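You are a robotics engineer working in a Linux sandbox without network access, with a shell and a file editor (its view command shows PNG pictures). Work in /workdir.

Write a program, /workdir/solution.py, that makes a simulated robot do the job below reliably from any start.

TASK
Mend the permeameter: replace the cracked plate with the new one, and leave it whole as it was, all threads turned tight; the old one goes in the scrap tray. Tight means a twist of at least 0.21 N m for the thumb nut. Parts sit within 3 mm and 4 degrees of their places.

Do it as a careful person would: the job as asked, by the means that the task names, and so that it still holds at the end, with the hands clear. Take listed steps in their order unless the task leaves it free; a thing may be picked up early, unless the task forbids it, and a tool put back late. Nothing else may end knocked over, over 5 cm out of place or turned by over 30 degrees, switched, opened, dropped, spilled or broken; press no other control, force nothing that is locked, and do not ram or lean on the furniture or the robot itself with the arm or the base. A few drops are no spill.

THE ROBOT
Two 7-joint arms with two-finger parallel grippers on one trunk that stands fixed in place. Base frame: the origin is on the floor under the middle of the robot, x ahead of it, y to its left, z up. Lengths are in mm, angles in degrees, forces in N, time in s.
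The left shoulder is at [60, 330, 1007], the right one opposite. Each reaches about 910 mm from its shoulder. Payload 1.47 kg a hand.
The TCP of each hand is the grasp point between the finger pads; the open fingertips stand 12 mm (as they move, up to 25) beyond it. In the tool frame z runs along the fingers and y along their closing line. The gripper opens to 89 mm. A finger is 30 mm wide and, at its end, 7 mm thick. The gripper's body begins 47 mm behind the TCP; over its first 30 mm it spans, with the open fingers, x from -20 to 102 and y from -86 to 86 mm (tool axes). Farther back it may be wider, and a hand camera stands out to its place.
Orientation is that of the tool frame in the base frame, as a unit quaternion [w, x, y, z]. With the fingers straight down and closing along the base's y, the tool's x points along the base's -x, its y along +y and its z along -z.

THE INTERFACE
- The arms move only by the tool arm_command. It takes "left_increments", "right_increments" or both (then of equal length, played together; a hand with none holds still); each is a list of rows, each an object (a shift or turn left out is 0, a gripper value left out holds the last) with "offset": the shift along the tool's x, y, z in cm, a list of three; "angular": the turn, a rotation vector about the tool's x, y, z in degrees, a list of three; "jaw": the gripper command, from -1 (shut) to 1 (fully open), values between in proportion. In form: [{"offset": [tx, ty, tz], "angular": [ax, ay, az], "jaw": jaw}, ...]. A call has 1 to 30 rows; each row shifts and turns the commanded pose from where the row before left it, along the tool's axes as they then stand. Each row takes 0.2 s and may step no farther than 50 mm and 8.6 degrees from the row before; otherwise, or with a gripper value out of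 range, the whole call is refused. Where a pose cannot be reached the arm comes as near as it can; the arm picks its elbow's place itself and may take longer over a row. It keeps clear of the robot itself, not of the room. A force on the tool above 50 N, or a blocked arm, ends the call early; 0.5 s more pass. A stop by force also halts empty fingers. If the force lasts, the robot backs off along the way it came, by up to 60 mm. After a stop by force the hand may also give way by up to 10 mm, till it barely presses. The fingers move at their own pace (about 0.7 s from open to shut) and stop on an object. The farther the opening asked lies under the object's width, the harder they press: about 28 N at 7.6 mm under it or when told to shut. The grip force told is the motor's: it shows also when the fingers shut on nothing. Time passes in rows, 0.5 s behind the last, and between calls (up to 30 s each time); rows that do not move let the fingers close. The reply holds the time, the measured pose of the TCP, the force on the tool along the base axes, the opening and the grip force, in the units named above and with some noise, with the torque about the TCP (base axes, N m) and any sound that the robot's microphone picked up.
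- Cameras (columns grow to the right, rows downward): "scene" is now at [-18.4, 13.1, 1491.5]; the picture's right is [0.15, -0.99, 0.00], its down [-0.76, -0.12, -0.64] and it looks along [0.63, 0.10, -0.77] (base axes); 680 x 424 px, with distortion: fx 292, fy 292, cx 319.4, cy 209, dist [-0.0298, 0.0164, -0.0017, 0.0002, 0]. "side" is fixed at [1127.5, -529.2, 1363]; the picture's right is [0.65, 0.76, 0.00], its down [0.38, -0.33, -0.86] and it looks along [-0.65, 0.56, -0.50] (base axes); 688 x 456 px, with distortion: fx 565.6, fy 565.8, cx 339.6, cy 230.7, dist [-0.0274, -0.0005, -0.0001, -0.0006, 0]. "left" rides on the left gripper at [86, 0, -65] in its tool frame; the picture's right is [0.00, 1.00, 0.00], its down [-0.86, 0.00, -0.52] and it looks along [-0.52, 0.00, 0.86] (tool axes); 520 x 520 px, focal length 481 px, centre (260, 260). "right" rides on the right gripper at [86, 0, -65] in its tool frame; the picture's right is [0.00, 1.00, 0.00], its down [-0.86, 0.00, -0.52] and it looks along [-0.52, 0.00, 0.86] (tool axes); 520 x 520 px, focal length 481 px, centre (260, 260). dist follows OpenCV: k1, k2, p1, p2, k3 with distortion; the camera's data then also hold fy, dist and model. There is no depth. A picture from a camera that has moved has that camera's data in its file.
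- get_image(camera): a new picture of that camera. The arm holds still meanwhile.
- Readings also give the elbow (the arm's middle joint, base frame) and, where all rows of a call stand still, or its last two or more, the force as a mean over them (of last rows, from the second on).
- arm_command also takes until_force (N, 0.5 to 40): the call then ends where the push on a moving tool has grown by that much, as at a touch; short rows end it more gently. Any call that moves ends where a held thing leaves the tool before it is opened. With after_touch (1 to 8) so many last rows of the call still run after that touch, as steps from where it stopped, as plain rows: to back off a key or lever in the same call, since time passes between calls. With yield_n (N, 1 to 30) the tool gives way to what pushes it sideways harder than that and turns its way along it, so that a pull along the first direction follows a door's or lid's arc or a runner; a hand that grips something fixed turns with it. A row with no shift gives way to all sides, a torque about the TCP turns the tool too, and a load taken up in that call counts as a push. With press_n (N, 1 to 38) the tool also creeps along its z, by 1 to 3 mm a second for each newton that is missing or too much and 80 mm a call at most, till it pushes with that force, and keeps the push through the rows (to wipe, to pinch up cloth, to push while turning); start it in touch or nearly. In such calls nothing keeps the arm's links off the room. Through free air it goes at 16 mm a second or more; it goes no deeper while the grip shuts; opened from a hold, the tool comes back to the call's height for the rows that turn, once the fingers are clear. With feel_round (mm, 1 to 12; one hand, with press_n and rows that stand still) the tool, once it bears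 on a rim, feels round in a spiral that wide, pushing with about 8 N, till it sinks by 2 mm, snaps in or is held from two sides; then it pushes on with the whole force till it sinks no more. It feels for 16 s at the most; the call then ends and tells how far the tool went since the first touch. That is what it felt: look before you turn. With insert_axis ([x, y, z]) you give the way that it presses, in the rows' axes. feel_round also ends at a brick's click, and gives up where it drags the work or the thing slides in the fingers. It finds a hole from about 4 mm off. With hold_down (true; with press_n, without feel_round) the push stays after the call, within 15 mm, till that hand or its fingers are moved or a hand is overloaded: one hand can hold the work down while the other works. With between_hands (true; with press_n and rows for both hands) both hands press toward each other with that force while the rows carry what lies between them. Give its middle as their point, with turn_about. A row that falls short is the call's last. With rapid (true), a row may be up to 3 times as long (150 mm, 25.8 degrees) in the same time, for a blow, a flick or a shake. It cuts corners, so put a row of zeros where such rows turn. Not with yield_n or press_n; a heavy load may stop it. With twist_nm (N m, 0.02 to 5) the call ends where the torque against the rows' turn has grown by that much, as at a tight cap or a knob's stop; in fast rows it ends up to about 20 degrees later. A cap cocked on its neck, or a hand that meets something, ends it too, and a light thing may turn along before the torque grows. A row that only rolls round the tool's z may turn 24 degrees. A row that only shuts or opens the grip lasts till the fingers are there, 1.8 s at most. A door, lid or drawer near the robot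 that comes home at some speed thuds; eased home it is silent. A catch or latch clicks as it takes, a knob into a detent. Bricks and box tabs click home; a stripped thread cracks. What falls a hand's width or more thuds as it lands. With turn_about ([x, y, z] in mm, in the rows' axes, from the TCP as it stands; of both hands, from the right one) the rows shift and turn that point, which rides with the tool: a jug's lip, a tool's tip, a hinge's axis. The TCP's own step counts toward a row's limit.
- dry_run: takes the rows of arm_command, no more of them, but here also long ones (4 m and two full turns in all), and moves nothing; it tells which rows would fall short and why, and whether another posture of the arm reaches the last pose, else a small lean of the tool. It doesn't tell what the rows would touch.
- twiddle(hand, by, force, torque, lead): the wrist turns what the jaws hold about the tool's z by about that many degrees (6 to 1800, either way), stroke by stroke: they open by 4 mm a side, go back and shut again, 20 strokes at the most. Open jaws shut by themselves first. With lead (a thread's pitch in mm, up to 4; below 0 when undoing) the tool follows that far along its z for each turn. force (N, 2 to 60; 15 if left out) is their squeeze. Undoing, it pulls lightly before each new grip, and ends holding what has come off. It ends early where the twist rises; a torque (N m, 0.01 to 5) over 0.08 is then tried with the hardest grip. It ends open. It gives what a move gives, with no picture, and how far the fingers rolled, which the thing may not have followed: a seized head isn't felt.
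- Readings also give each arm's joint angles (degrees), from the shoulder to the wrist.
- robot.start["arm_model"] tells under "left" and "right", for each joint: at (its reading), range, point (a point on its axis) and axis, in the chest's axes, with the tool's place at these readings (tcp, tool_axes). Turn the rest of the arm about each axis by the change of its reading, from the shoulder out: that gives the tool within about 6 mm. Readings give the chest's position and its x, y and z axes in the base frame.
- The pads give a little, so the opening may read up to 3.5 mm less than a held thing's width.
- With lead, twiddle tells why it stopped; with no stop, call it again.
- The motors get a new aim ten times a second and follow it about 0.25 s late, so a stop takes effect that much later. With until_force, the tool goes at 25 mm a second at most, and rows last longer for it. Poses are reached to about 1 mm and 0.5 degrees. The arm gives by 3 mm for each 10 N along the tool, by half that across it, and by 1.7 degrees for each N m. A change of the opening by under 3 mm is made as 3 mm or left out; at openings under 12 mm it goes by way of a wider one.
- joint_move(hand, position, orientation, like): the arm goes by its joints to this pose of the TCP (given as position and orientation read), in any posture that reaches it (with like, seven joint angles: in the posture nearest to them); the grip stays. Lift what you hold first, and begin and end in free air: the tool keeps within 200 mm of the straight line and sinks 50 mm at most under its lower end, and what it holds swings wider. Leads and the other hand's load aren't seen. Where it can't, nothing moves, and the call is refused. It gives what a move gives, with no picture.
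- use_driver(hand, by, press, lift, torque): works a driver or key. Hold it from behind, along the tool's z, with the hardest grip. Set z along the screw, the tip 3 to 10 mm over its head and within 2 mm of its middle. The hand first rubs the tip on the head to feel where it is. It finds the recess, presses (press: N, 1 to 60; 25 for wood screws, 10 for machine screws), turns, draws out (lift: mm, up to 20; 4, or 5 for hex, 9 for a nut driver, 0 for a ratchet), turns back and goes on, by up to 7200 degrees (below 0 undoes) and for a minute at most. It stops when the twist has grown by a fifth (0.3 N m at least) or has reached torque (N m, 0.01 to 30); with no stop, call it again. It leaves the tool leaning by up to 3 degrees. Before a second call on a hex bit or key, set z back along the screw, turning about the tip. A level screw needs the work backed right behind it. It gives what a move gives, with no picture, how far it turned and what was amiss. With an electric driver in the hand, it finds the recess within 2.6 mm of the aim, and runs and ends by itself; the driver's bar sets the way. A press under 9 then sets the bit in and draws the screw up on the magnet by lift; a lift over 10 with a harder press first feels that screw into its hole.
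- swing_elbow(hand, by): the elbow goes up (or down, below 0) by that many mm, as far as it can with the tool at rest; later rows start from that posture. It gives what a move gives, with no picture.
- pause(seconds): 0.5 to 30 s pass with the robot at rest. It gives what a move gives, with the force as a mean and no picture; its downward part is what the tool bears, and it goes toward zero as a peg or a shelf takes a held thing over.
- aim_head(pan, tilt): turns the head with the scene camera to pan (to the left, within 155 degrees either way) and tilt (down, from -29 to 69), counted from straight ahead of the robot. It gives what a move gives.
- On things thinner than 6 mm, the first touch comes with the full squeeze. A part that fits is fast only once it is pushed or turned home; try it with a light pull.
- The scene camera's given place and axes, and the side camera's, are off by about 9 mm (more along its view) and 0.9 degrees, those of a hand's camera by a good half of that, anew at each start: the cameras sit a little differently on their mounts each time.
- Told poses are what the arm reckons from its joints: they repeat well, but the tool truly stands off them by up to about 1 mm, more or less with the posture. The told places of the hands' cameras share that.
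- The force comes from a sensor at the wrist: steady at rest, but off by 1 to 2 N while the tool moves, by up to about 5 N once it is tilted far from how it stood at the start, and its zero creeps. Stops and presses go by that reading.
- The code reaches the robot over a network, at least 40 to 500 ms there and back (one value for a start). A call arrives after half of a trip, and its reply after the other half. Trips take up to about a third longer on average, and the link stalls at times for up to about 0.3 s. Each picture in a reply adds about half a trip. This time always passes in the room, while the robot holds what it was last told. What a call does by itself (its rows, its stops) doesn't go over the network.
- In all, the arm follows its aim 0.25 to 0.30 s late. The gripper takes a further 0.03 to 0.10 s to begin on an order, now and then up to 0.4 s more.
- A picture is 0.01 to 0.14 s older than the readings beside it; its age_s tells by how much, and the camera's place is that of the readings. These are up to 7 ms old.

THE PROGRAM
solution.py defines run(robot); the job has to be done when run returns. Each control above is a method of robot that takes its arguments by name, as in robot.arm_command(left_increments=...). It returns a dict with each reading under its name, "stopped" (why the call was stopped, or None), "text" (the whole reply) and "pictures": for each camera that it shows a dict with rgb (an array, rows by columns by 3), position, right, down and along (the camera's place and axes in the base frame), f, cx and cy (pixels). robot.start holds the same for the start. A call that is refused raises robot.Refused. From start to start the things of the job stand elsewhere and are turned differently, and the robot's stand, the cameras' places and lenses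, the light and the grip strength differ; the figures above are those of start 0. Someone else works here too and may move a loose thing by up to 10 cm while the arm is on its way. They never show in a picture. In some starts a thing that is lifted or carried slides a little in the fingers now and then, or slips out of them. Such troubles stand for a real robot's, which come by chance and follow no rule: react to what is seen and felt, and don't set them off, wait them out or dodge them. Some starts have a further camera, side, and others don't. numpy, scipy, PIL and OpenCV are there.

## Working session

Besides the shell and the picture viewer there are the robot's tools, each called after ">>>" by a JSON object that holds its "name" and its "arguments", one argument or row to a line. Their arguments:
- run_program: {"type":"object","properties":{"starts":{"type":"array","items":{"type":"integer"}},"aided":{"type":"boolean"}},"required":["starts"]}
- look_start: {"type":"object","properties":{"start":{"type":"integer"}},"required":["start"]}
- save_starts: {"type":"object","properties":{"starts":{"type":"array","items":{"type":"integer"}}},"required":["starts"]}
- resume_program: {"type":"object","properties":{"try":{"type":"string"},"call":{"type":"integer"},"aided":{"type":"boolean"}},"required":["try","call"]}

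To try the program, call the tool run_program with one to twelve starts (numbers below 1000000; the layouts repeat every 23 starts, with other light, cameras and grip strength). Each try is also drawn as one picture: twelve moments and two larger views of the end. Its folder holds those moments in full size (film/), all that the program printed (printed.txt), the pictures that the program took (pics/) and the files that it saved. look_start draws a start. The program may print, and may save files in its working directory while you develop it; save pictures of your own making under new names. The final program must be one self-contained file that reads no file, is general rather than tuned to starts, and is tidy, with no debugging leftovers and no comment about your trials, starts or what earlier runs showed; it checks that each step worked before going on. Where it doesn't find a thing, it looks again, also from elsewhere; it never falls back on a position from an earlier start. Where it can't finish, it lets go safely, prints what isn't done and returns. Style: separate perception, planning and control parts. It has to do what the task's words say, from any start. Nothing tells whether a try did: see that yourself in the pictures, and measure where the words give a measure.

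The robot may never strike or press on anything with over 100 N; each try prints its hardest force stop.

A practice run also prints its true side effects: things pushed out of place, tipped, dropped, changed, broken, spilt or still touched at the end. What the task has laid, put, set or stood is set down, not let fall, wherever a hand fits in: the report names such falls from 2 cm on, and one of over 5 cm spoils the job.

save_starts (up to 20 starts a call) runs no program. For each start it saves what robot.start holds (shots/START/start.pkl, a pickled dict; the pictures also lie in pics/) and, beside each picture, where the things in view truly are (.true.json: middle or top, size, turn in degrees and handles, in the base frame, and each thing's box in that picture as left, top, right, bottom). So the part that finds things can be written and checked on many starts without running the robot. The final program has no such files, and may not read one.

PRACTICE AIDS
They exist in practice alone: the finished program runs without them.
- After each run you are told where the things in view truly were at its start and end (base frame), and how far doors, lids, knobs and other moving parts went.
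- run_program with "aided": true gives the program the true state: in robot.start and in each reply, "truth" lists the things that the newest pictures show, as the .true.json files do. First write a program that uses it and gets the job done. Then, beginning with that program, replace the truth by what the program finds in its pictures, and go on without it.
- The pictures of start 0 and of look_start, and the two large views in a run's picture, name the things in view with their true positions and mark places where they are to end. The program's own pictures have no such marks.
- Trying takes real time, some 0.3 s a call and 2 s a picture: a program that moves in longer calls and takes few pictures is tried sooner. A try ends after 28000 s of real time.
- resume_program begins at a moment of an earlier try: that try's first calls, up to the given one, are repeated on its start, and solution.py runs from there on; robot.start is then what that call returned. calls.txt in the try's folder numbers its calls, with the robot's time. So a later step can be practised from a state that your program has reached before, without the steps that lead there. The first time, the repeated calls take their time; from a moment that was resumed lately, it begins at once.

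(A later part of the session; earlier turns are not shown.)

>>> {"name": "run_program", "arguments": {
  "starts": [0,1,3,4,5,6,7,10,14,16,18,20],
  "aided": true
}}

```text
start 0: the program ran to its end; ended at 57 s after 42 calls; force stops 0; side effects: none; picture: runs/013_start0/film.png
truly, at the start (base frame, mm): cell base middle [598.0, -42.0, 795.0], turned 43.0 degrees; new plate middle [600.0, 135.0, 744.0], turned -49.0 degrees; brass soil ring middle [591.0, -49.0, 791.0], turned 43.0 degrees; cell head middle [591.0, -49.0, 832.0], turned 43.0 degrees; thumb nut middle [554.0, -83.0, 841.0], turned 43.0 degrees; thumb nut middle [627.0, -15.0, 841.0], turned 43.0 degrees; cracked plate middle [591.0, -49.0, 766.0], turned 43.0 degrees; scrap top [804.0, 101.0, 744.0], turned -1.0 degrees; cell leaflet middle [582.0, 397.0, 873.0], turned -7.0 degrees
truly, at the end (base frame, mm): cell base middle [598.0, -42.0, 795.0], turned 43.0 degrees; new plate middle [600.0, 135.0, 744.0], turned -49.0 degrees; brass soil ring middle [591.0, -49.0, 791.0], turned 43.0 degrees; cell head middle [591.0, -49.0, 832.0], turned 43.0 degrees; thumb nut middle [554.0, -83.0, 841.0], turned 43.0 degrees; thumb nut middle [627.0, -15.0, 841.0], turned 43.0 degrees; cracked plate middle [591.0, -49.0, 766.0], turned 43.0 degrees; scrap top [804.0, 101.0, 744.0], turned -1.0 degrees; cell leaflet middle [582.0, 397.0, 873.0], turned -7.0 degrees
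calib right err [0.7 0.4 0.2] [0.2 0.  0.2] slack 71 J [  55.8   36.4  -43.4   76.    29.2   83.7 -145.8] el [ 205.  -181.1 1219.9] 12.6 10
calib right err [ 0.   0.1 -0.6] [-0.  -0.   0.1] slack 59 J [ 68.8  50.2 -58.3  70.9  29.7  82.6 -76.9] el [ 190.  -120.1 1172.9] 16.0 13
calib right err [ 0.3 -0.2 -0.6] [0. 0. 0.] slack 107 J [ 77.8  43.9 -72.   87.   45.6  72.6 -25.7] el [ 153.9 -130.8 1207. ] 19.3 15
calib right err [-0.3  0.2 -0.3] [ 0.1 -0.1  0. ] slack 59 J [ 57.6  54.4 -66.8  69.   55.6  94.6  35.1] el [ 235.1 -145.1 1161. ] 22.6 18
calib right err [-0.2  0.1 -0.3] [ 0.2  0.1 -0.1] slack 105 J [ 78.4  57.1 -86.5  85.4  56.8  89.3  96.2] el [ 161.1  -98.  1164. ] 26.0 21
hover right err [ 0.8 -0.1  0.3] [-0.1 -0.3  0.1] slack 102 J [ 71.8  45.7 -63.5  85.3  41.4  75.1 -38.6] el [ 174.9 -130.  1195.1] 31.3 24
plate left err [ 0.4 -0.4 -0.6] [-0.4 -0.1  0.1] slack 55 J [ 31.7  38.  -18.3  70.2  11.9  73.5  -6.3] el [ 255.8  229.1 1207.1] 43.0 32
plate left err [ 0.4 -0.4 -0.4] [-0.1  0.1 -0. ] slack 94 J [ 30.9  31.3 -10.6  85.4   6.3  63.8 -40.7] el [ 233.1  237.1 1231.1] 45.5 34
scrap left err [ 0.6 -0.3 -0.7] [ 0.1  0.3 -0. ] slack 10 J [ 23.4  56.4 -15.5  42.9  14.5  61.7  -4.8] el [ 314.8  235.1 1127.2] 48.4 37
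scrap left err [ 0.1 -0.1 -0.9] [-0.   0.1  0.1] slack 8 J [ 23.   60.1  -9.   40.6   8.   63.7 -40.1] el [ 321.   227.9 1107.9] 51.5 39

start 1: the program ran to its end; ended at 49 s after 40 calls; force stops 0; side effects: none; picture: runs/013_start1/film.png
truly, at the start (base frame, mm): cell base middle [685.0, -8.0, 795.0], turned -47.0 degrees; new plate middle [589.0, -243.0, 744.0], turned -162.0 degrees; brass soil ring middle [678.0, -1.0, 791.0], turned -47.0 degrees; cell head middle [678.0, -1.0, 832.0], turned -47.0 degrees; thumb nut middle [644.0, 36.0, 841.0], turned -47.0 degrees; thumb nut middle [712.0, -37.0, 841.0], turned -47.0 degrees; cracked plate middle [678.0, -1.0, 766.0], turned -47.0 degrees; scrap top [760.0, -270.0, 744.0], turned -90.0 degrees
truly, at the end (base frame, mm): cell base middle [685.0, -8.0, 795.0], turned -47.0 degrees; new plate middle [589.0, -243.0, 744.0], turned -162.0 degrees; brass soil ring middle [678.0, -1.0, 791.0], turned -47.0 degrees; cell head middle [678.0, -1.0, 832.0], turned -47.0 degrees; thumb nut middle [644.0, 36.0, 841.0], turned -47.0 degrees; thumb nut middle [712.0, -37.0, 841.0], turned -47.0 degrees; cracked plate middle [678.0, -1.0, 766.0], turned -47.0 degrees; scrap top [760.0, -270.0, 744.0], turned -90.0 degrees
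calib right err [ 0.9  0.6 -0.2] [ 0.1  0.2 -0.2] slack 11 J [  39.2   54.9  -34.    40.9   33.3   90.9 -140.8] el [ 283.9 -185.  1140.1] 14.2 9
calib right err [ 0.8 -0.8 -0.4] [ 0.1 -0.  -0.1] slack 12 J [ 52.6  61.3 -50.3  43.3  32.1  84.1 -71. ] el [ 258.1 -137.9 1118. ] 17.6 12
calib right err [ 0.3 -1.1  0. ] [-0.2 -0.  -0.1] slack 13 J [ 47.3  57.5 -51.   43.8  42.6  83.3 -13.5] el [ 270.1 -163.1 1137. ] 20.9 14
calib right err [-0.5 -0.5 -0.2] [-0.2 -0.1 -0.3] slack 12 J [ 39.   62.  -50.9  40.4  54.4  91.   44.8] el [ 299.1 -189.1 1115.1] 24.3 17
calib right err [-0.9  0.7 -0.6] [-0.  -0.  -0.3] slack 12 J [ 46.9  61.8 -63.   41.2  52.1  95.4 112.6] el [ 278.2 -165.  1123.9] 27.7 19
hover right err [-1.2 -0.3 -0.2] [-0.3 -0.  -0.3] slack 6 J [ 42.8  66.  -53.4  33.8  47.2  92.3  62.9] el [ 293.9 -170.  1098. ] 30.7 21
plate right err [-0.3 -1.3 -0.3] [-0.2 -0.  -0.1] slack 91 J [ 51.3  43.4 -61.4  82.5  38.1  76.6 -21.5] el [ 233. -187. 1203.] 36.6 25
plate right err [-0.2 -0.7 -0.6] [ 0.  -0.  -0.3] slack 131 J [ 57.4  45.  -68.9  94.4  43.9  72.2   9.9] el [ 220.  -171.2 1201.1] 39.2 27
scrap right err [-0.1 -1.  -0.5] [ 0.2  0.1 -0.2] slack 7 J [ 21.   62.7 -51.1  37.7  46.1  81.3 -12.7] el [ 331.9 -268.9 1112.2] 41.9 29
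scrap right err [-0.7 -0.9 -0.4] [-0.2  0.2 -0.1] slack 12 J [ 21.   64.3 -52.6  42.5  47.3  81.3  23.2] el [ 334.  -269.1 1104.9] 44.7 31

start 3: the program ran to its end; ended at 67 s after 42 calls; force stops 0; side effects: none; picture: runs/013_start3/film.png
truly, at the start (base frame, mm): cell base middle [618.0, 212.0, 795.0], turned -137.0 degrees; new plate middle [754.0, -89.0, 744.0], turned 98.0 degrees; brass soil ring middle [625.0, 219.0, 791.0], turned -137.0 degrees; cell head middle [625.0, 219.0, 832.0], turned -137.0 degrees; thumb nut middle [661.0, 253.0, 841.0], turned -137.0 degrees; thumb nut middle [589.0, 185.0, 841.0], turned -137.0 degrees; cracked plate middle [625.0, 219.0, 766.0], turned -137.0 degrees; scrap top [582.0, -129.0, 744.0], turned 98.0 degrees; scrap tray middle [582.0, -129.0, 754.0], turned 98.0 degrees
truly, at the end (base frame, mm): cell base middle [618.0, 212.0, 795.0], turned -137.0 degrees; new plate middle [754.0, -89.0, 744.0], turned 98.0 degrees; brass soil ring middle [625.0, 219.0, 791.0], turned -137.0 degrees; cell head middle [625.0, 219.0, 832.0], turned -137.0 degrees; thumb nut middle [661.0, 253.0, 841.0], turned -137.0 degrees; thumb nut middle [589.0, 185.0, 841.0], turned -137.0 degrees; cracked plate middle [625.0, 219.0, 766.0], turned -137.0 degrees; scrap top [582.0, -129.0, 744.0], turned 98.0 degrees
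calib left err [ 0.3  0.5 -0.1] [ 0.  0. -0.] slack 128 J [  32.1   18.4  -21.9   96.6    7.5   66.4 -132.8] el [ 187.9  273.1 1269.9] 16.6 12
calib left err [-0.6 -0.  -0.4] [-0.1 -0.   0.1] slack 83 J [ 41.4  34.2 -32.4  81.5   7.1  74.4 -65.7] el [ 229.9  218.  1223.9] 20.9 15
calib left err [-0.5  0.2  0.1] [ 0.1 -0.2 -0.1] slack 130 J [ 48.9  22.8 -44.8  96.4  19.   60.2 -12.1] el [ 185.1  242.9 1263. ] 25.2 18
calib left err [ 0.4  0.1 -0.2] [0.1 0.2 0.1] slack 83 J [ 37.   39.3 -47.5  79.8  37.   82.5  40. ] el [ 253.1  233.1 1211.2] 29.6 21
calib left err [ 0.5  0.3 -0.1] [ 0.1 -0.  -0.3] slack 95 J [ 59.1  42.4 -67.7  84.3  31.8  82.2 110.1] el [ 210.9  173.  1210. ] 33.9 24
hover left err [ 0.6 -0.3  0.2] [ 0.  -0.1 -0.1] slack 126 J [ 52.4  33.1 -52.2  94.3  28.   66.8  36.4] el [ 206.9  207.2 1234.9] 38.5 26
plate right err [ 0.4 -0.7 -0.4] [ 0.2  0.1 -0.1] slack 6 J [18.3 56.7  2.2 38.9 -1.8 70.3  0.5] el [ 318.8 -241.9 1124. ] 49.8 33
plate right err [ 0.1 -0.7  0.1] [-0.  -0.1 -0.1] slack 9 J [17.9 58.5 -3.3 41.1  3.5 70.6 36.2] el [ 324.9 -247.9 1116.1] 53.7 36
scrap right err [ 0.4 -0.8  0.1] [ 0.  -0.2 -0.1] slack 69 J [18.3 33.4  4.  76.  -2.3 70.9  1.2] el [ 253.7 -262.  1223. ] 57.5 38
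scrap right err [-0.2 -0.6 -0.4] [-0.  -0.2 -0.1] slack 109 J [20.6 28.  -3.1 90.1  1.7 62.2 35.9] el [ 232.9 -268.  1240.9] 61.0 41

start 4: the program ran to its end; ended at 55 s after 42 calls; force stops 0; side effects: none; picture: runs/013_start4/film.png
truly, at the start (base frame, mm): cell base middle [670.0, 10.0, 795.0], turned -129.0 degrees; new plate middle [818.0, 59.0, 744.0], turned -9.0 degrees; brass soil ring middle [676.0, 17.0, 791.0], turned -129.0 degrees; cell head middle [676.0, 17.0, 832.0], turned -129.0 degrees; thumb nut middle [707.0, 56.0, 841.0], turned -129.0 degrees; thumb nut middle [645.0, -22.0, 841.0], turned -129.0 degrees; cracked plate middle [676.0, 17.0, 766.0], turned -129.0 degrees; scrap top [656.0, -240.0, 744.0], turned 10.0 degrees; scrap tray middle [656.0, -240.0, 754.0], turned 10.0 degrees
truly, at the end (base frame, mm): cell base middle [670.0, 10.0, 795.0], turned -129.0 degrees; new plate middle [818.0, 59.0, 744.0], turned -9.0 degrees; brass soil ring middle [676.0, 17.0, 791.0], turned -129.0 degrees; cell head middle [676.0, 17.0, 832.0], turned -129.0 degrees; thumb nut middle [707.0, 56.0, 841.0], turned -129.0 degrees; thumb nut middle [645.0, -22.0, 841.0], turned -129.0 degrees; cracked plate middle [676.0, 17.0, 766.0], turned -129.0 degrees; scrap top [656.0, -240.0, 744.0], turned 10.0 degrees
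calib left err [0.5 0.1 0.7] [ 0.1  0.  -0. ] slack 20 J [  35.1   46.3  -12.7   52.2    9.3   82.2 -132. ] el [ 269.   197.1 1171.9] 13.9 10
calib left err [0.5 0.5 0.1] [ 0.1 -0.1  0. ] slack 9 J [ 42.5  56.5 -24.3  41.9   9.1  83.6 -63.7] el [ 274.1  163.2 1128.9] 17.4 13
calib left err [-0.7  0.4  0.2] [-0.   0.2 -0.3] slack 22 J [ 42.7  48.5 -32.3  53.1  25.3  75.7  -9.7] el [ 262.   182.1 1168.1] 20.9 16
calib left err [-0.5 -0.8  0.2] [0.  0.1 0.1] slack 9 J [ 32.5  57.8 -31.9  40.8  37.3  88.2  49. ] el [ 304.   208.  1124.9] 24.4 19
calib left err [ 0.1 -0.5  0.3] [-0.3 -0.   0. ] slack 13 J [ 48.2  56.5 -50.3  45.5  33.5  90.  118.2] el [ 265.1  161.  1141. ] 27.8 21
hover left err [-0.2 -0.7 -0. ] [-0.1  0.2 -0.2] slack 15 J [ 43.   56.8 -38.4  47.1  31.4  83.6  67. ] el [ 278.   170.9 1132.8] 30.8 24
plate left err [-1.1 -0.4 -0.2] [ 0.1  0.1 -0.2] slack 6 J [ 29.9  60.6 -28.7  39.3  28.1  61.1  -8.4] el [ 313.1  213.1 1111.1] 35.5 27
plate left err [-1.2  0.4  0.2] [0.1 0.1 0.1] slack 9 J [ 31.1  61.  -22.5  43.2  21.7  58.4 -44.8] el [ 310.   202.9 1107. ] 38.2 29
scrap right err [ 0.4 -0.5  0.8] [-0.  0. -0.] slack 27 J [ 28.   50.8 -39.2  55.3  29.6  82.3 -12.3] el [ 299.1 -241.  1161. ] 47.9 35
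scrap right err [-0.1  0.5  0.7] [ 0.2 -0.1 -0.1] slack 67 J [ 36.2  46.8 -48.2  74.1  34.7  73.8  19.2] el [ 275.  -221.  1182.1] 50.5 37

start 5: the program ran to its end; ended at 69 s after 42 calls; force stops 0; side effects: none; picture: runs/013_start5/film.png
truly, at the start (base frame, mm): cell base middle [713.0, 177.0, 795.0], turned -132.0 degrees; new plate middle [663.0, -119.0, 744.0], turned 47.0 degrees; brass soil ring middle [720.0, 185.0, 791.0], turned -132.0 degrees; cell head middle [720.0, 185.0, 832.0], turned -132.0 degrees; thumb nut middle [754.0, 221.0, 841.0], turned -132.0 degrees; thumb nut middle [686.0, 148.0, 841.0], turned -132.0 degrees; cracked plate middle [720.0, 185.0, 766.0], turned -132.0 degrees; scrap top [810.0, -170.0, 744.0], turned -90.0 degrees
truly, at the end (base frame, mm): cell base middle [713.0, 177.0, 795.0], turned -132.0 degrees; new plate middle [663.0, -119.0, 744.0], turned 47.0 degrees; brass soil ring middle [720.0, 185.0, 791.0], turned -132.0 degrees; cell head middle [720.0, 185.0, 832.0], turned -132.0 degrees; thumb nut middle [754.0, 221.0, 841.0], turned -132.0 degrees; thumb nut middle [686.0, 148.0, 841.0], turned -132.0 degrees; cracked plate middle [720.0, 185.0, 766.0], turned -132.0 degrees; scrap top [810.0, -170.0, 744.0], turned -90.0 degrees
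calib left err [ 0.5 -0.1 -0.1] [-0.1 -0.   0.2] slack 35 J [  34.7   45.9  -37.7   59.5   26.2   82.3 -140.1] el [ 275.1  220.  1181. ] 16.9 13
calib left err [0.1 0.6 0. ] [-0.   0.1  0.2] slack 11 J [ 36.4  60.1 -47.9  43.6  29.2  87.7 -71.1] el [ 302.1  200.  1123. ] 21.4 16
calib left err [-0.4  0.4  0.4] [ 0.2 -0.1  0.3] slack 36 J [ 40.8  51.8 -56.1  59.6  43.1  78.7 -18. ] el [ 277.   201.1 1165. ] 25.8 19
calib left err [-0.9  0.1  0. ] [0.1 0.1 0.1] slack 11 J [ 24.4  61.6 -52.9  41.5  54.3  95.   45. ] el [ 326.   255.9 1118. ] 30.2 22
calib left err [-0.1 -0.5  0. ] [ 0.2 -0.2  0.1] slack 7 J [ 32.5  62.8 -63.   37.3  46.2  99.6 116.2] el [ 314.   223.  1120.2] 34.5 24
hover left err [-0.7  0.5 -0. ] [ 0.  -0.1  0.1] slack 29 J [ 39.   59.7 -59.8  54.8  48.4  86.4  41.8] el [ 295.1  198.  1132.1] 38.7 27
plate right err [ 0.6 -0.6  0.2] [-0.1  0.1 -0.1] slack 8 J [20.9 54.6 -4.1 40.5  3.3 82.9 -1. ] el [ 313.1 -237.  1134. ] 50.9 34
plate right err [ 0.  -0.1  0. ] [0.1 0.1 0. ] slack 32 J [ 22.5  47.3 -10.5  59.2   8.1  74.   33.7] el [ 295.1 -243.  1168. ] 54.6 37
scrap right err [ 0.1 -0.4 -0.2] [-0.1 -0.1 -0.1] slack 13 J [14.3 54.2 -5.  45.3  4.6 61.9 -1.6] el [ 320.9 -268.2 1135.9] 58.4 40
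scrap right err [-0.4 -0.4 -0.4] [ 0.   0.1 -0.2] slack 12 J [ 13.9  57.2 -10.3  45.7  10.6  62.7  33.6] el [ 328.1 -273.  1122. ] 62.2 42

start 6: the program ran to its end; ended at 56 s after 42 calls; force stops 0; side effects: none; picture: runs/013_start6/film.png
truly, at the start (base frame, mm): cell base middle [725.0, 253.0, 795.0], turned -160.0 degrees; new plate middle [552.0, 149.0, 744.0], turned -99.0 degrees; brass soil ring middle [735.0, 257.0, 791.0], turned -160.0 degrees; cell head middle [735.0, 257.0, 832.0], turned -160.0 degrees; thumb nut middle [781.0, 274.0, 841.0], turned -160.0 degrees; thumb nut middle [688.0, 239.0, 841.0], turned -160.0 degrees; cracked plate middle [735.0, 257.0, 766.0], turned -160.0 degrees; scrap top [706.0, -50.0, 744.0], turned -167.0 degrees
truly, at the end (base frame, mm): cell base middle [725.0, 253.0, 795.0], turned -160.0 degrees; new plate middle [552.0, 149.0, 744.0], turned -99.0 degrees; brass soil ring middle [735.0, 257.0, 791.0], turned -160.0 degrees; cell head middle [735.0, 257.0, 832.0], turned -160.0 degrees; thumb nut middle [781.0, 274.0, 841.0], turned -160.0 degrees; thumb nut middle [688.0, 239.0, 841.0], turned -160.0 degrees; cracked plate middle [735.0, 257.0, 766.0], turned -160.0 degrees; scrap top [706.0, -50.0, 744.0], turned -167.0 degrees
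calib left err [-0.4  0.7 -0.2] [0.1 0.1 0. ] slack 32 J [  32.1   49.9  -48.    57.5   34.9   85.1 -143.1] el [ 290.   232.  1168.8] 12.6 10
calib left err [-0.7  0.1  0.1] [0.2 0.2 0. ] slack 8 J [ 31.3  63.5 -56.7  41.1  37.6  90.1 -72.9] el [ 318.   224.9 1112. ] 15.9 12
calib left err [-0.2 -0.2 -0.2] [0.2 0.  0. ] slack 33 J [ 35.8  55.8 -63.6  57.3  50.3  82.  -19.6] el [ 294.9  219.1 1152. ] 19.3 15
calib left err [ 0.2 -0.  -0.3] [-0.1  0.1  0. ] slack 8 J [ 17.3  63.8 -56.4  38.3  58.3  96.8  45.4] el [ 336.  290. 1110.] 22.8 18
calib left err [ 0.1  0.5 -0.2] [-0.2 -0.2 -0. ] slack 11 J [ 29.9  64.3 -71.5  41.2  52.9  99.1 113.7] el [ 320.1  238.1 1119. ] 26.1 20
hover left err [ 0.2  0.1 -0. ] [-0.2  0.2 -0. ] slack 26 J [ 32.5  60.9 -61.5  53.4  50.2  87.2   7.7] el [ 311.   225.2 1128.2] 30.5 23
plate left err [ 0.1 -0.2 -0.5] [ 0.  -0.  -0.2] slack 102 J [ 66.3  44.1 -66.5  86.   40.9  76.9 -23.7] el [ 192.2  148.9 1202.8] 34.3 26
plate left err [-0.  -0.6  0. ] [-0.1  0.1  0.1] slack 142 J [ 73.2  37.3 -62.7  98.6  36.   66.8 -59.9] el [ 160.9  155.  1225.1] 37.1 29
scrap right err [ 0.3 -0.  -0.3] [0.1 0.3 0. ] slack 13 J [23.2 51.9  0.6 46.5 -0.4 70.3  0.2] el [ 302.  -226.  1145.8] 46.5 35
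scrap right err [-0.4 -0.3 -0.3] [-0.1  0.1  0.1] slack 10 J [23.1 56.3 -5.3 44.   4.8 73.8 35.9] el [ 312.9 -227.  1126.1] 49.3 38

start 7: the program ran to its end; ended at 68 s after 42 calls; force stops 0; side effects: none; picture: runs/013_start7/film.png
truly, at the start (base frame, mm): cell base middle [682.0, 142.0, 795.0], turned -133.0 degrees; new plate middle [794.0, -112.0, 744.0], turned -57.0 degrees; brass soil ring middle [688.0, 149.0, 791.0], turned -133.0 degrees; cell head middle [688.0, 149.0, 832.0], turned -133.0 degrees; thumb nut middle [723.0, 185.0, 841.0], turned -133.0 degrees; thumb nut middle [654.0, 113.0, 841.0], turned -133.0 degrees; cracked plate middle [689.0, 149.0, 766.0], turned -133.0 degrees; scrap top [585.0, -223.0, 744.0], turned 60.0 degrees; scrap tray middle [585.0, -223.0, 754.0], turned 60.0 degrees
truly, at the end (base frame, mm): cell base middle [682.0, 142.0, 795.0], turned -133.0 degrees; new plate middle [794.0, -112.0, 744.0], turned -57.0 degrees; brass soil ring middle [688.0, 149.0, 791.0], turned -133.0 degrees; cell head middle [688.0, 149.0, 832.0], turned -133.0 degrees; thumb nut middle [723.0, 185.0, 841.0], turned -133.0 degrees; thumb nut middle [654.0, 113.0, 841.0], turned -133.0 degrees; cracked plate middle [689.0, 149.0, 766.0], turned -133.0 degrees; scrap top [585.0, -223.0, 744.0], turned 60.0 degrees
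calib left err [0.7 0.2 1. ] [0.1 0.1 0.1] slack 56 J [  48.8   44.2  -50.9   69.7   33.4   80.6 -145. ] el [ 241.1  185.  1194. ] 15.2 10
calib left err [0.3 0.5 1.3] [ 0.2 -0.   0.3] slack 9 J [ 41.3  62.4 -54.5  41.9  34.6  93.5 -73.3] el [ 293.9  182.  1116. ] 19.6 12
calib left err [-0.6  0.   0.6] [-0.1  0.1  0.2] slack 57 J [ 53.7  52.5 -68.3  69.2  50.9  79.2 -23.3] el [ 244.  162. 1170.] 23.9 15
calib left err [ 0.  -0.6  0.7] [0.3 0.  0.2] slack 9 J [ 27.2  64.4 -58.5  37.4  58.8 101.9  45.7] el [ 326.2  244.  1108.8] 28.2 18
calib left err [0.1 0.2 1.4] [-0.1 -0.1 -0.1] slack 22 J [ 45.8  63.2 -75.4  50.2  52.9  99.4 110.3] el [ 282.8  174.1 1128. ] 32.5 21
hover left err [ 0.  -0.4  0.7] [ 0.1 -0.2 -0.1] slack 51 J [ 51.   59.7 -69.3  65.4  54.1  86.3  39.6] el [ 263.1  157.  1138.9] 36.8 24
plate right err [-0.  -0.6 -0.2] [-0.1 -0.  -0.2] slack 7 J [ 28.2  60.6 -33.7  38.3  31.7  68.6  -9.3] el [ 318.  -225.1 1113.1] 50.2 33
plate right err [-0.3 -0.4  0.1] [-0.1 -0.  -0.2] slack 7 J [ 25.8  64.3 -35.8  37.3  34.9  70.7  27.6] el [ 328.2 -235.  1096.1] 54.0 35
scrap right err [-0.5  0.2 -0.3] [-0.1 -0.  -0.2] slack 91 J [ 42.   33.8 -41.2  84.1  22.8  70.6 -13.7] el [ 228.9 -225.1 1228. ] 59.1 38
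scrap right err [-0.3 -0.4 -0.5] [ 0.   0.  -0.2] slack 131 J [ 49.   32.7 -50.3  96.2  27.5  64.3  19.2] el [ 212.9 -216.  1235.2] 62.6 41

start 10: the program ran to its end; ended at 62 s after 40 calls; force stops 0; side effects: none; picture: runs/013_start10/film.png
truly, at the start (base frame, mm): cell base middle [649.0, 10.0, 795.0], turned -75.0 degrees; new plate middle [770.0, -27.0, 744.0], turned 103.0 degrees; brass soil ring middle [646.0, 20.0, 791.0], turned -75.0 degrees; cell head middle [646.0, 20.0, 832.0], turned -75.0 degrees; thumb nut middle [633.0, 68.0, 841.0], turned -75.0 degrees; thumb nut middle [659.0, -29.0, 841.0], turned -75.0 degrees; cracked plate middle [646.0, 20.0, 766.0], turned -75.0 degrees; scrap top [760.0, -270.0, 744.0], turned -90.0 degrees
truly, at the end (base frame, mm): cell base middle [649.0, 10.0, 795.0], turned -75.0 degrees; new plate middle [770.0, -27.0, 744.0], turned 103.0 degrees; brass soil ring middle [646.0, 20.0, 791.0], turned -75.0 degrees; cell head middle [646.0, 20.0, 832.0], turned -75.0 degrees; thumb nut middle [633.0, 68.0, 841.0], turned -75.0 degrees; thumb nut middle [659.0, -29.0, 841.0], turned -75.0 degrees; cracked plate middle [646.0, 20.0, 766.0], turned -75.0 degrees; scrap top [760.0, -270.0, 744.0], turned -90.0 degrees
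calib right err [0.9 0.6 0.9] [ 0.   0.1 -0.3] slack 7 J [  37.    53.5  -20.4   39.7   22.    92.6 -137.1] el [ 283.  -184.9 1142.1] 15.0 11
calib right err [ 0.9 -1.   0.7] [-0.1  0.1 -0.3] slack 11 J [ 50.7  56.6 -33.9  44.6  17.   84.  -67.1] el [ 252.9 -141.1 1132. ] 19.5 14
calib right err [-0.6 -0.7  0.9] [ 0.1 -0.2 -0.3] slack 30 J [ 52.4  49.  -42.6  56.4  32.8  76.7 -13.7] el [ 239.  -155.9 1170. ] 23.5 18
calib right err [-1.1  0.3  0.9] [ 0.  -0.2 -0.4] slack 11 J [ 40.3  59.4 -43.3  41.8  46.6  91.4  46.3] el [ 289.8 -182.1 1123.2] 27.5 20
calib right err [-0.9  0.5  0.9] [-0.1  0.1 -0.2] slack 28 J [ 55.7  55.3 -58.9  54.4  44.6  89.3 110.5] el [ 242.1 -144.  1152. ] 31.6 23
hover right err [ 0.9 -0.2  1.3] [ 0.2  0.  -0.3] slack 23 J [ 45.1  52.2 -29.6  52.7  23.3  80.  -83.7] el [ 261.1 -164.1 1150.9] 39.0 27
plate right err [-0.6 -1.8  1.7] [ 0.3 -0.1 -0.1] slack 8 J [ 36.4  61.5 -38.8  38.8  37.2  68.3 -10.9] el [ 302.1 -192.  1110.9] 44.8 31
plate right err [-1.2 -1.4  2. ] [-0.1 -0.  -0.2] slack 7 J [ 34.   65.3 -40.7  37.8  39.9  70.1  26.2] el [ 314.1 -199.9 1093. ] 48.4 33
scrap right err [ 0.  -1.3  1.3] [ 0.3  0.  -0.3] slack 7 J [ 18.3  60.8 -41.   37.6  37.1  79.4 -10.6] el [ 332.1 -276.2 1114.9] 53.3 37
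scrap right err [-1.  -1.3  1.3] [ 0.2 -0.1 -0.4] slack 12 J [ 18.7  61.8 -43.6  43.3  39.4  78.8  24.8] el [ 333.  -276.1 1112. ] 56.9 39

start 14: the program ran to its end; ended at 69 s after 43 calls; force stops 0; side effects: none; picture: runs/013_start14/film.png
truly, at the start (base frame, mm): cell base middle [621.0, 198.0, 795.0], turned -125.0 degrees; new plate middle [806.0, 264.0, 744.0], turned 171.0 degrees; brass soil ring middle [627.0, 206.0, 791.0], turned -125.0 degrees; cell head middle [627.0, 206.0, 832.0], turned -125.0 degrees; thumb nut middle [656.0, 247.0, 841.0], turned -125.0 degrees; thumb nut middle [598.0, 165.0, 841.0], turned -125.0 degrees; cracked plate middle [627.0, 206.0, 766.0], turned -125.0 degrees; scrap top [661.0, -59.0, 744.0], turned 133.0 degrees; scrap tray middle [661.0, -59.0, 754.0], turned 133.0 degrees
truly, at the end (base frame, mm): cell base middle [621.0, 198.0, 795.0], turned -125.0 degrees; new plate middle [806.0, 264.0, 744.0], turned 171.0 degrees; brass soil ring middle [627.0, 206.0, 791.0], turned -125.0 degrees; cell head middle [627.0, 206.0, 832.0], turned -125.0 degrees; thumb nut middle [656.0, 247.0, 841.0], turned -125.0 degrees; thumb nut middle [598.0, 165.0, 841.0], turned -125.0 degrees; cracked plate middle [627.0, 206.0, 766.0], turned -125.0 degrees; scrap top [661.0, -59.0, 744.0], turned 133.0 degrees
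calib left err [0.2 0.3 0.8] [ 0.1 -0.  -0.1] slack 90 J [-124.4  -38.3  120.8   83.4   25.6   80.2  113.7] el [ 212.1  188.1 1219.9] 22.7 16
calib left err [ 0.6 -0.5  0.9] [-0.1  0.   0.1] slack 79 J [-146.6  -37.6  139.8   78.9   32.9   80.9   42.4] el [ 254.1  241.9 1215.2] 26.1 19
calib left err [-0.3 -0.7  1.2] [ 0.  -0.   0.1] slack 126 J [-137.1  -21.7  143.8   95.5   15.2   59.5   -9.8] el [ 189.1  252.2 1264. ] 29.5 22
calib left err [-0.3  0.1  1. ] [-0.  -0.2  0.1] slack 79 J [-138.3  -35.1  148.4   80.1    6.9   74.8  -65.5] el [ 232.   214.  1221.2] 32.9 24
calib left err [-0.2  1.1  0.8] [-0.   0.1  0.3] slack 124 J [-137.8  -21.2  147.1   95.1   12.3   67.5 -136.3] el [ 187.8  252.  1264.2] 36.5 27
hover left err [ 0.2 -0.3 -0.1] [-0.3 -0.2  0.3] slack 121 J [-119.8  -40.8  116.    92.6   38.5   71.2   43.4] el [ 205.   172.  1213.8] 43.1 32
plate left err [-0.2  0.2 -0.7] [ 0.1 -0.1  0.2] slack 8 J [-160.4  -62.1  135.8   38.    41.1   73.2  -11.6] el [ 333.   271.9 1111.1] 47.4 35
plate left err [0.1 0.1 0. ] [-0.1 -0.   0.2] slack 9 J [-158.2  -63.9  138.7   39.6   38.3   73.   -48.9] el [ 333.1  258.  1100.9] 50.2 37
scrap right err [ 0.2 -0.3 -0.1] [-0.1  0.   0. ] slack 10 J [21.6 53.3  6.6 43.1 -5.5 78.9  1.9] el [ 304.9 -225.9 1140. ] 59.4 44
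scrap right err [ 0.   0.2 -0.2] [ 0.   0.2 -0.1] slack 12 J [21.6 54.9  0.3 45.3 -0.4 79.7 37.5] el [ 311.1 -230.  1132. ] 62.3 46

start 16: the program ran to its end; ended at 57 s after 42 calls; force stops 0; side effects: none; picture: runs/013_start16/film.png
truly, at the start (base frame, mm): cell base middle [660.0, 118.0, 795.0], turned -70.0 degrees; new plate middle [778.0, -33.0, 744.0], turned 70.0 degrees; brass soil ring middle [657.0, 128.0, 791.0], turned -70.0 degrees; cell head middle [657.0, 128.0, 832.0], turned -70.0 degrees; thumb nut middle [640.0, 175.0, 841.0], turned -70.0 degrees; thumb nut middle [674.0, 81.0, 841.0], turned -70.0 degrees; cracked plate middle [657.0, 128.0, 766.0], turned -70.0 degrees; scrap top [760.0, -170.0, 744.0], turned -90.0 degrees; scrap tray middle [760.0, -170.0, 754.0], turned -90.0 degrees
truly, at the end (base frame, mm): cell base middle [660.0, 118.0, 795.0], turned -70.0 degrees; new plate middle [778.0, -33.0, 744.0], turned 70.0 degrees; brass soil ring middle [657.0, 128.0, 791.0], turned -70.0 degrees; cell head middle [657.0, 128.0, 832.0], turned -70.0 degrees; thumb nut middle [640.0, 175.0, 841.0], turned -70.0 degrees; thumb nut middle [674.0, 81.0, 841.0], turned -70.0 degrees; cracked plate middle [657.0, 128.0, 766.0], turned -70.0 degrees; scrap top [760.0, -170.0, 744.0], turned -90.0 degrees
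calib left err [0.2 0.3 0.4] [ 0.2  0.1 -0.1] slack 78 J [  21.6   28.7   -1.2   80.     0.7   71.2 -128.3] el [ 233.9  261.9 1238.9] 14.2 11
calib left err [0.  0.2 0.3] [0.  0.1 0.1] slack 31 J [ 32.2  45.  -12.9  59.1  -1.3  82.4 -61. ] el [ 271.9  210.1 1178.1] 17.8 13
calib left err [ 0.3 -0.3  0.9] [ 0.  -0.1  0. ] slack 79 J [ 35.9  30.5 -23.4  80.   13.4  64.1  -7.5] el [ 226.   234.8 1235. ] 21.3 16
calib left err [0.6 0.3 0.3] [-0.   0.  -0.1] slack 31 J [ 26.3  47.4 -26.5  57.4  28.8  86.8  49. ] el [ 292.   240.9 1171. ] 24.7 19
calib left err [-0.4 -0.2  0. ] [-0.1 -0.2 -0.2] slack 44 J [ 46.4  44.6 -45.5  64.7  23.2  85.5 118.1] el [ 247.1  188.1 1190.1] 28.1 22
hover left err [ 0.5 -0.4  0.8] [ 0.  -0.2 -0.4] slack 73 J [ 27.8  34.9 -12.7  77.9   7.8  68.1 -55.2] el [ 250.9  242.2 1218.1] 34.3 26
plate right err [ 0.  -1.  -0.5] [ 0.  -0.   0.1] slack 11 J [ 34.5  58.1 -30.6  42.9  29.   63.8  -9.3] el [ 300. -198. 1123.] 44.5 33
plate right err [ 0.1 -0.9 -0.1] [-0.  -0.1 -0.1] slack 9 J [ 31.7  63.1 -33.1  39.7  32.9  67.   27.5] el [ 314. -207. 1100.] 47.3 35
scrap right err [ 0.2 -0.6 -0.2] [ 0.1 -0.2  0.3] slack 7 J [ 22.9  59.2 -29.6  37.3  26.8  75.7  -7.4] el [ 322.9 -246.9 1118.1] 49.7 37
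scrap right err [-0.2 -1.1 -0.7] [0.  0.2 0.1] slack 11 J [ 24.4  60.9 -37.1  42.5  33.9  75.5  27. ] el [ 324.9 -245.  1112.8] 52.5 40

start 18: the program ran to its end; ended at 76 s after 43 calls; force stops 0; side effects: none; picture: runs/013_start18/film.png
truly, at the start (base frame, mm): cell base middle [736.0, 130.0, 795.0], turned -103.0 degrees; new plate middle [534.0, -154.0, 744.0], turned -50.0 degrees; brass soil ring middle [739.0, 140.0, 791.0], turned -103.0 degrees; cell head middle [738.0, 140.0, 832.0], turned -103.0 degrees; thumb nut middle [750.0, 188.0, 841.0], turned -103.0 degrees; thumb nut middle [727.0, 91.0, 841.0], turned -103.0 degrees; cracked plate middle [739.0, 140.0, 766.0], turned -103.0 degrees; scrap top [698.0, -149.0, 744.0], turned 29.0 degrees
truly, at the end (base frame, mm): cell base middle [736.0, 130.0, 795.0], turned -103.0 degrees; new plate middle [534.0, -154.0, 744.0], turned -50.0 degrees; brass soil ring middle [739.0, 140.0, 791.0], turned -103.0 degrees; cell head middle [738.0, 140.0, 832.0], turned -103.0 degrees; thumb nut middle [750.0, 188.0, 841.0], turned -103.0 degrees; thumb nut middle [727.0, 91.0, 841.0], turned -103.0 degrees; cracked plate middle [739.0, 140.0, 766.0], turned -103.0 degrees; scrap top [698.0, -149.0, 744.0], turned 29.0 degrees
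calib left err [0.1 0.2 1.5] [0.1 0.  0.1] slack 7 J [  12.    53.2   14.1   40.4  -11.1   87.2 -124.6] el [ 317.1  262.1 1142. ] 26.1 16
calib left err [0.9 0.6 1.2] [-0.   0.1  0. ] slack 7 J [ 21.6  56.4   0.3  39.8 -11.4  82.3 -56.7] el [ 314.   229.3 1125.9] 30.0 19
calib left err [-0.1  1.1  1.3] [-0.2  0.   0.1] slack 9 J [17.1 51.9 -3.6 42.   3.2 78.1 -1.2] el [ 311.9  256.  1146.1] 34.0 22
calib left err [-0.3  0.2  1.9] [ 0.  -0.2  0.2] slack 7 J [12.3 56.8 -7.3 39.3 17.3 83.1 54.9] el [ 328.8  278.2 1124.2] 38.2 25
calib left err [-0.6 -0.6  1.7] [-0.3 -0.  -0.1] slack 12 J [ 27.7  51.  -24.2  46.6  12.4  83.6 125.7] el [ 298.   228.9 1154.1] 42.1 27
hover left err [0.4 0.4 1.3] [ 0.   0.3 -0. ] slack 1 J [ 12.6  61.7  10.4  31.5  -8.9  87.2 -85. ] el [ 334.   259.1 1101. ] 49.8 32
plate right err [ 0.3 -0.4  0.3] [0.1 0.  0.2] slack 120 J [15.3 21.7  6.  93.9 -2.3 64.4  1.7] el [ 210.  -283.1 1260.1] 60.5 37
plate right err [ 0.6 -0.9  0.2] [ 0.1 -0.1  0.1] slack 160 J [ 17.2  17.8  -0.2 105.3   0.2  57.   36.7] el [ 193.  -289.1 1269.9] 63.9 40
scrap right err [ 0.6 -0.1  0.4] [-0.   0.1  0.1] slack 7 J [14.1 55.5  4.6 39.2 -3.9 80.4  1.4] el [ 322.  -259.9 1129.9] 67.0 42
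scrap right err [ 0.3 -0.5  0.3] [ 0.2 -0.   0.2] slack 8 J [13.7 57.3 -1.1 41.1  1.1 81.5 37.2] el [ 327.  -266.1 1120.9] 71.0 44

start 20: the program ran to its end; ended at 62 s after 42 calls; force stops 0; side effects: none; picture: runs/013_start20/film.png
truly, at the start (base frame, mm): cell base middle [697.0, 124.0, 795.0], turned -130.0 degrees; new plate middle [601.0, -20.0, 744.0], turned -171.0 degrees; brass soil ring middle [703.0, 132.0, 791.0], turned -130.0 degrees; cell head middle [703.0, 132.0, 832.0], turned -130.0 degrees; thumb nut middle [736.0, 170.0, 841.0], turned -130.0 degrees; thumb nut middle [671.0, 93.0, 841.0], turned -130.0 degrees; cracked plate middle [703.0, 132.0, 766.0], turned -130.0 degrees; scrap top [820.0, -78.0, 744.0], turned 37.0 degrees
truly, at the end (base frame, mm): cell base middle [697.0, 124.0, 795.0], turned -130.0 degrees; new plate middle [601.0, -20.0, 744.0], turned -171.0 degrees; brass soil ring middle [703.0, 132.0, 791.0], turned -130.0 degrees; cell head middle [703.0, 132.0, 832.0], turned -130.0 degrees; thumb nut middle [736.0, 170.0, 841.0], turned -130.0 degrees; thumb nut middle [671.0, 93.0, 841.0], turned -130.0 degrees; cracked plate middle [703.0, 132.0, 766.0], turned -130.0 degrees; scrap top [820.0, -78.0, 744.0], turned 37.0 degrees
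calib left err [0.4 0.2 0.2] [0.2 0.1 0. ] slack 37 J [  36.7   43.   -31.    62.    21.1   80.  -138. ] el [ 263.1  213.1 1191. ] 14.5 9
calib left err [0.4 0.1 0.3] [ 0.2 -0.2  0. ] slack 8 J [ 37.7  59.2 -39.3  41.1  21.7  88.3 -68.4] el [ 296.   190.2 1122. ] 18.7 12
calib left err [-0.1 -0.  -0.1] [0.  0.1 0.2] slack 39 J [ 44.7  49.2 -51.9  61.4  39.1  76.6 -17. ] el [ 262.   189.  1173.9] 22.7 15
calib left err [ 0.   0.1 -0.3] [-0.1  0.1  0.1] slack 8 J [ 26.1  61.4 -46.8  38.4  49.5  95.3  47. ] el [ 323.   243.8 1116.1] 26.8 18
calib left err [-0.4  0.4 -0.4] [-0.2 -0.1  0.2] slack 10 J [ 39.6  61.6 -63.4  41.3  45.2  97.9 115. ] el [ 297.1  194.9 1125.9] 30.8 21
hover left err [ 0.2  0.2 -0.3] [-0.3  0.   0.2] slack 32 J [ 43.7  56.7 -55.5  57.7  44.   83.6  49. ] el [ 279.   181.  1143.1] 34.6 23
plate right err [-0.3 -0.7 -0.3] [ 0.   0.  -0.2] slack 7 J [26.9 54.6  7.7 40.4 -6.3 85.3  1.9] el [ 296.9 -202.  1134. ] 46.6 31
plate right err [-0.  -0.1  0. ] [-0.1 -0.1  0.1] slack 47 J [26.3 42.7  1.3 66.4 -0.9 71.1 37.9] el [ 272.  -224.2 1187.2] 49.8 33
scrap right err [-0.2 -0.2 -0.1] [-0.   0.   0.1] slack 11 J [16.3 56.2  5.  43.6 -4.9 57.4  1.8] el [ 320. -249. 1127.] 53.0 35
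scrap right err [-0.4 -0.  -0.2] [ 0.1 -0.   0.1] slack 7 J [16.  60.9 -0.5 40.2  1.5 59.8 37.1] el [ 331.  -253.1 1102.9] 56.4 37
```

```bash
cd /workdir; ls runs
```

```text
003_start2
004_start2
005_start2
006_start2
007_start2
008_start2
009_start2
010_start2
011_start2
012_start2
013_start0
013_start1
013_start10
013_start14
013_start16
013_start18
013_start20
013_start3
013_start4
013_start5
013_start6
013_start7
```

```bash
cd /workdir; cat > dev/ld.py <<'E'
import pickle,glob,cv2,numpy as np
def load(pat): return [dict(pickle.load(open(f,'rb')),file=f) for f in sorted(glob.glob(pat))]
def bgr(p): return np.ascontiguousarray(p['rgb'][:,:,::-1])
def sheet(ims,cols,scale=1.0,out='/workdir/view/a.png',labels=None):
    ims=[cv2.resize(i,None,fx=scale,fy=scale,interpolation=cv2.INTER_AREA if scale<1 else cv2.INTER_CUBIC) if scale!=1 else i for i in ims]
    h=max(i.shape[0] for i in ims);w=max(i.shape[1] for i in ims)
    M=np.zeros(((len(ims)+cols-1)//cols*h,cols*w,3),np.uint8)
    for k,i in enumerate(ims):
        if i.ndim==2: i=cv2.cvtColor(i,cv2.COLOR_GRAY2BGR)
        r,c=divmod(k,cols);M[r*h:r*h+i.shape[0],c*w:c*w+i.shape[1]]=i
        if labels: cv2.putText(M,labels[k],(c*w+3,r*h+12),0,0.4,(0,255,255),1)
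    cv2.imwrite(out,M)
def lab(p): return p['file'].replace('/workdir/','').replace('runs/','').replace('.pkl','').replace('start','s')
E
cd dev; python - <<'E'
from ld import *
P=load('../runs/013_*/001_scene.pkl')
sheet([bgr(p)[30:330,80:600] for p in P],3,1.2,labels=[lab(p) for p in P])
P=load('../runs/013_*/00[47]_*.pkl')+load('../runs/013_*/008_*.pkl')
sheet([bgr(p) for p in P],6,0.55,'/workdir/view/b.png',labels=[lab(p) for p in P])
E
```

```text
(no output)
```

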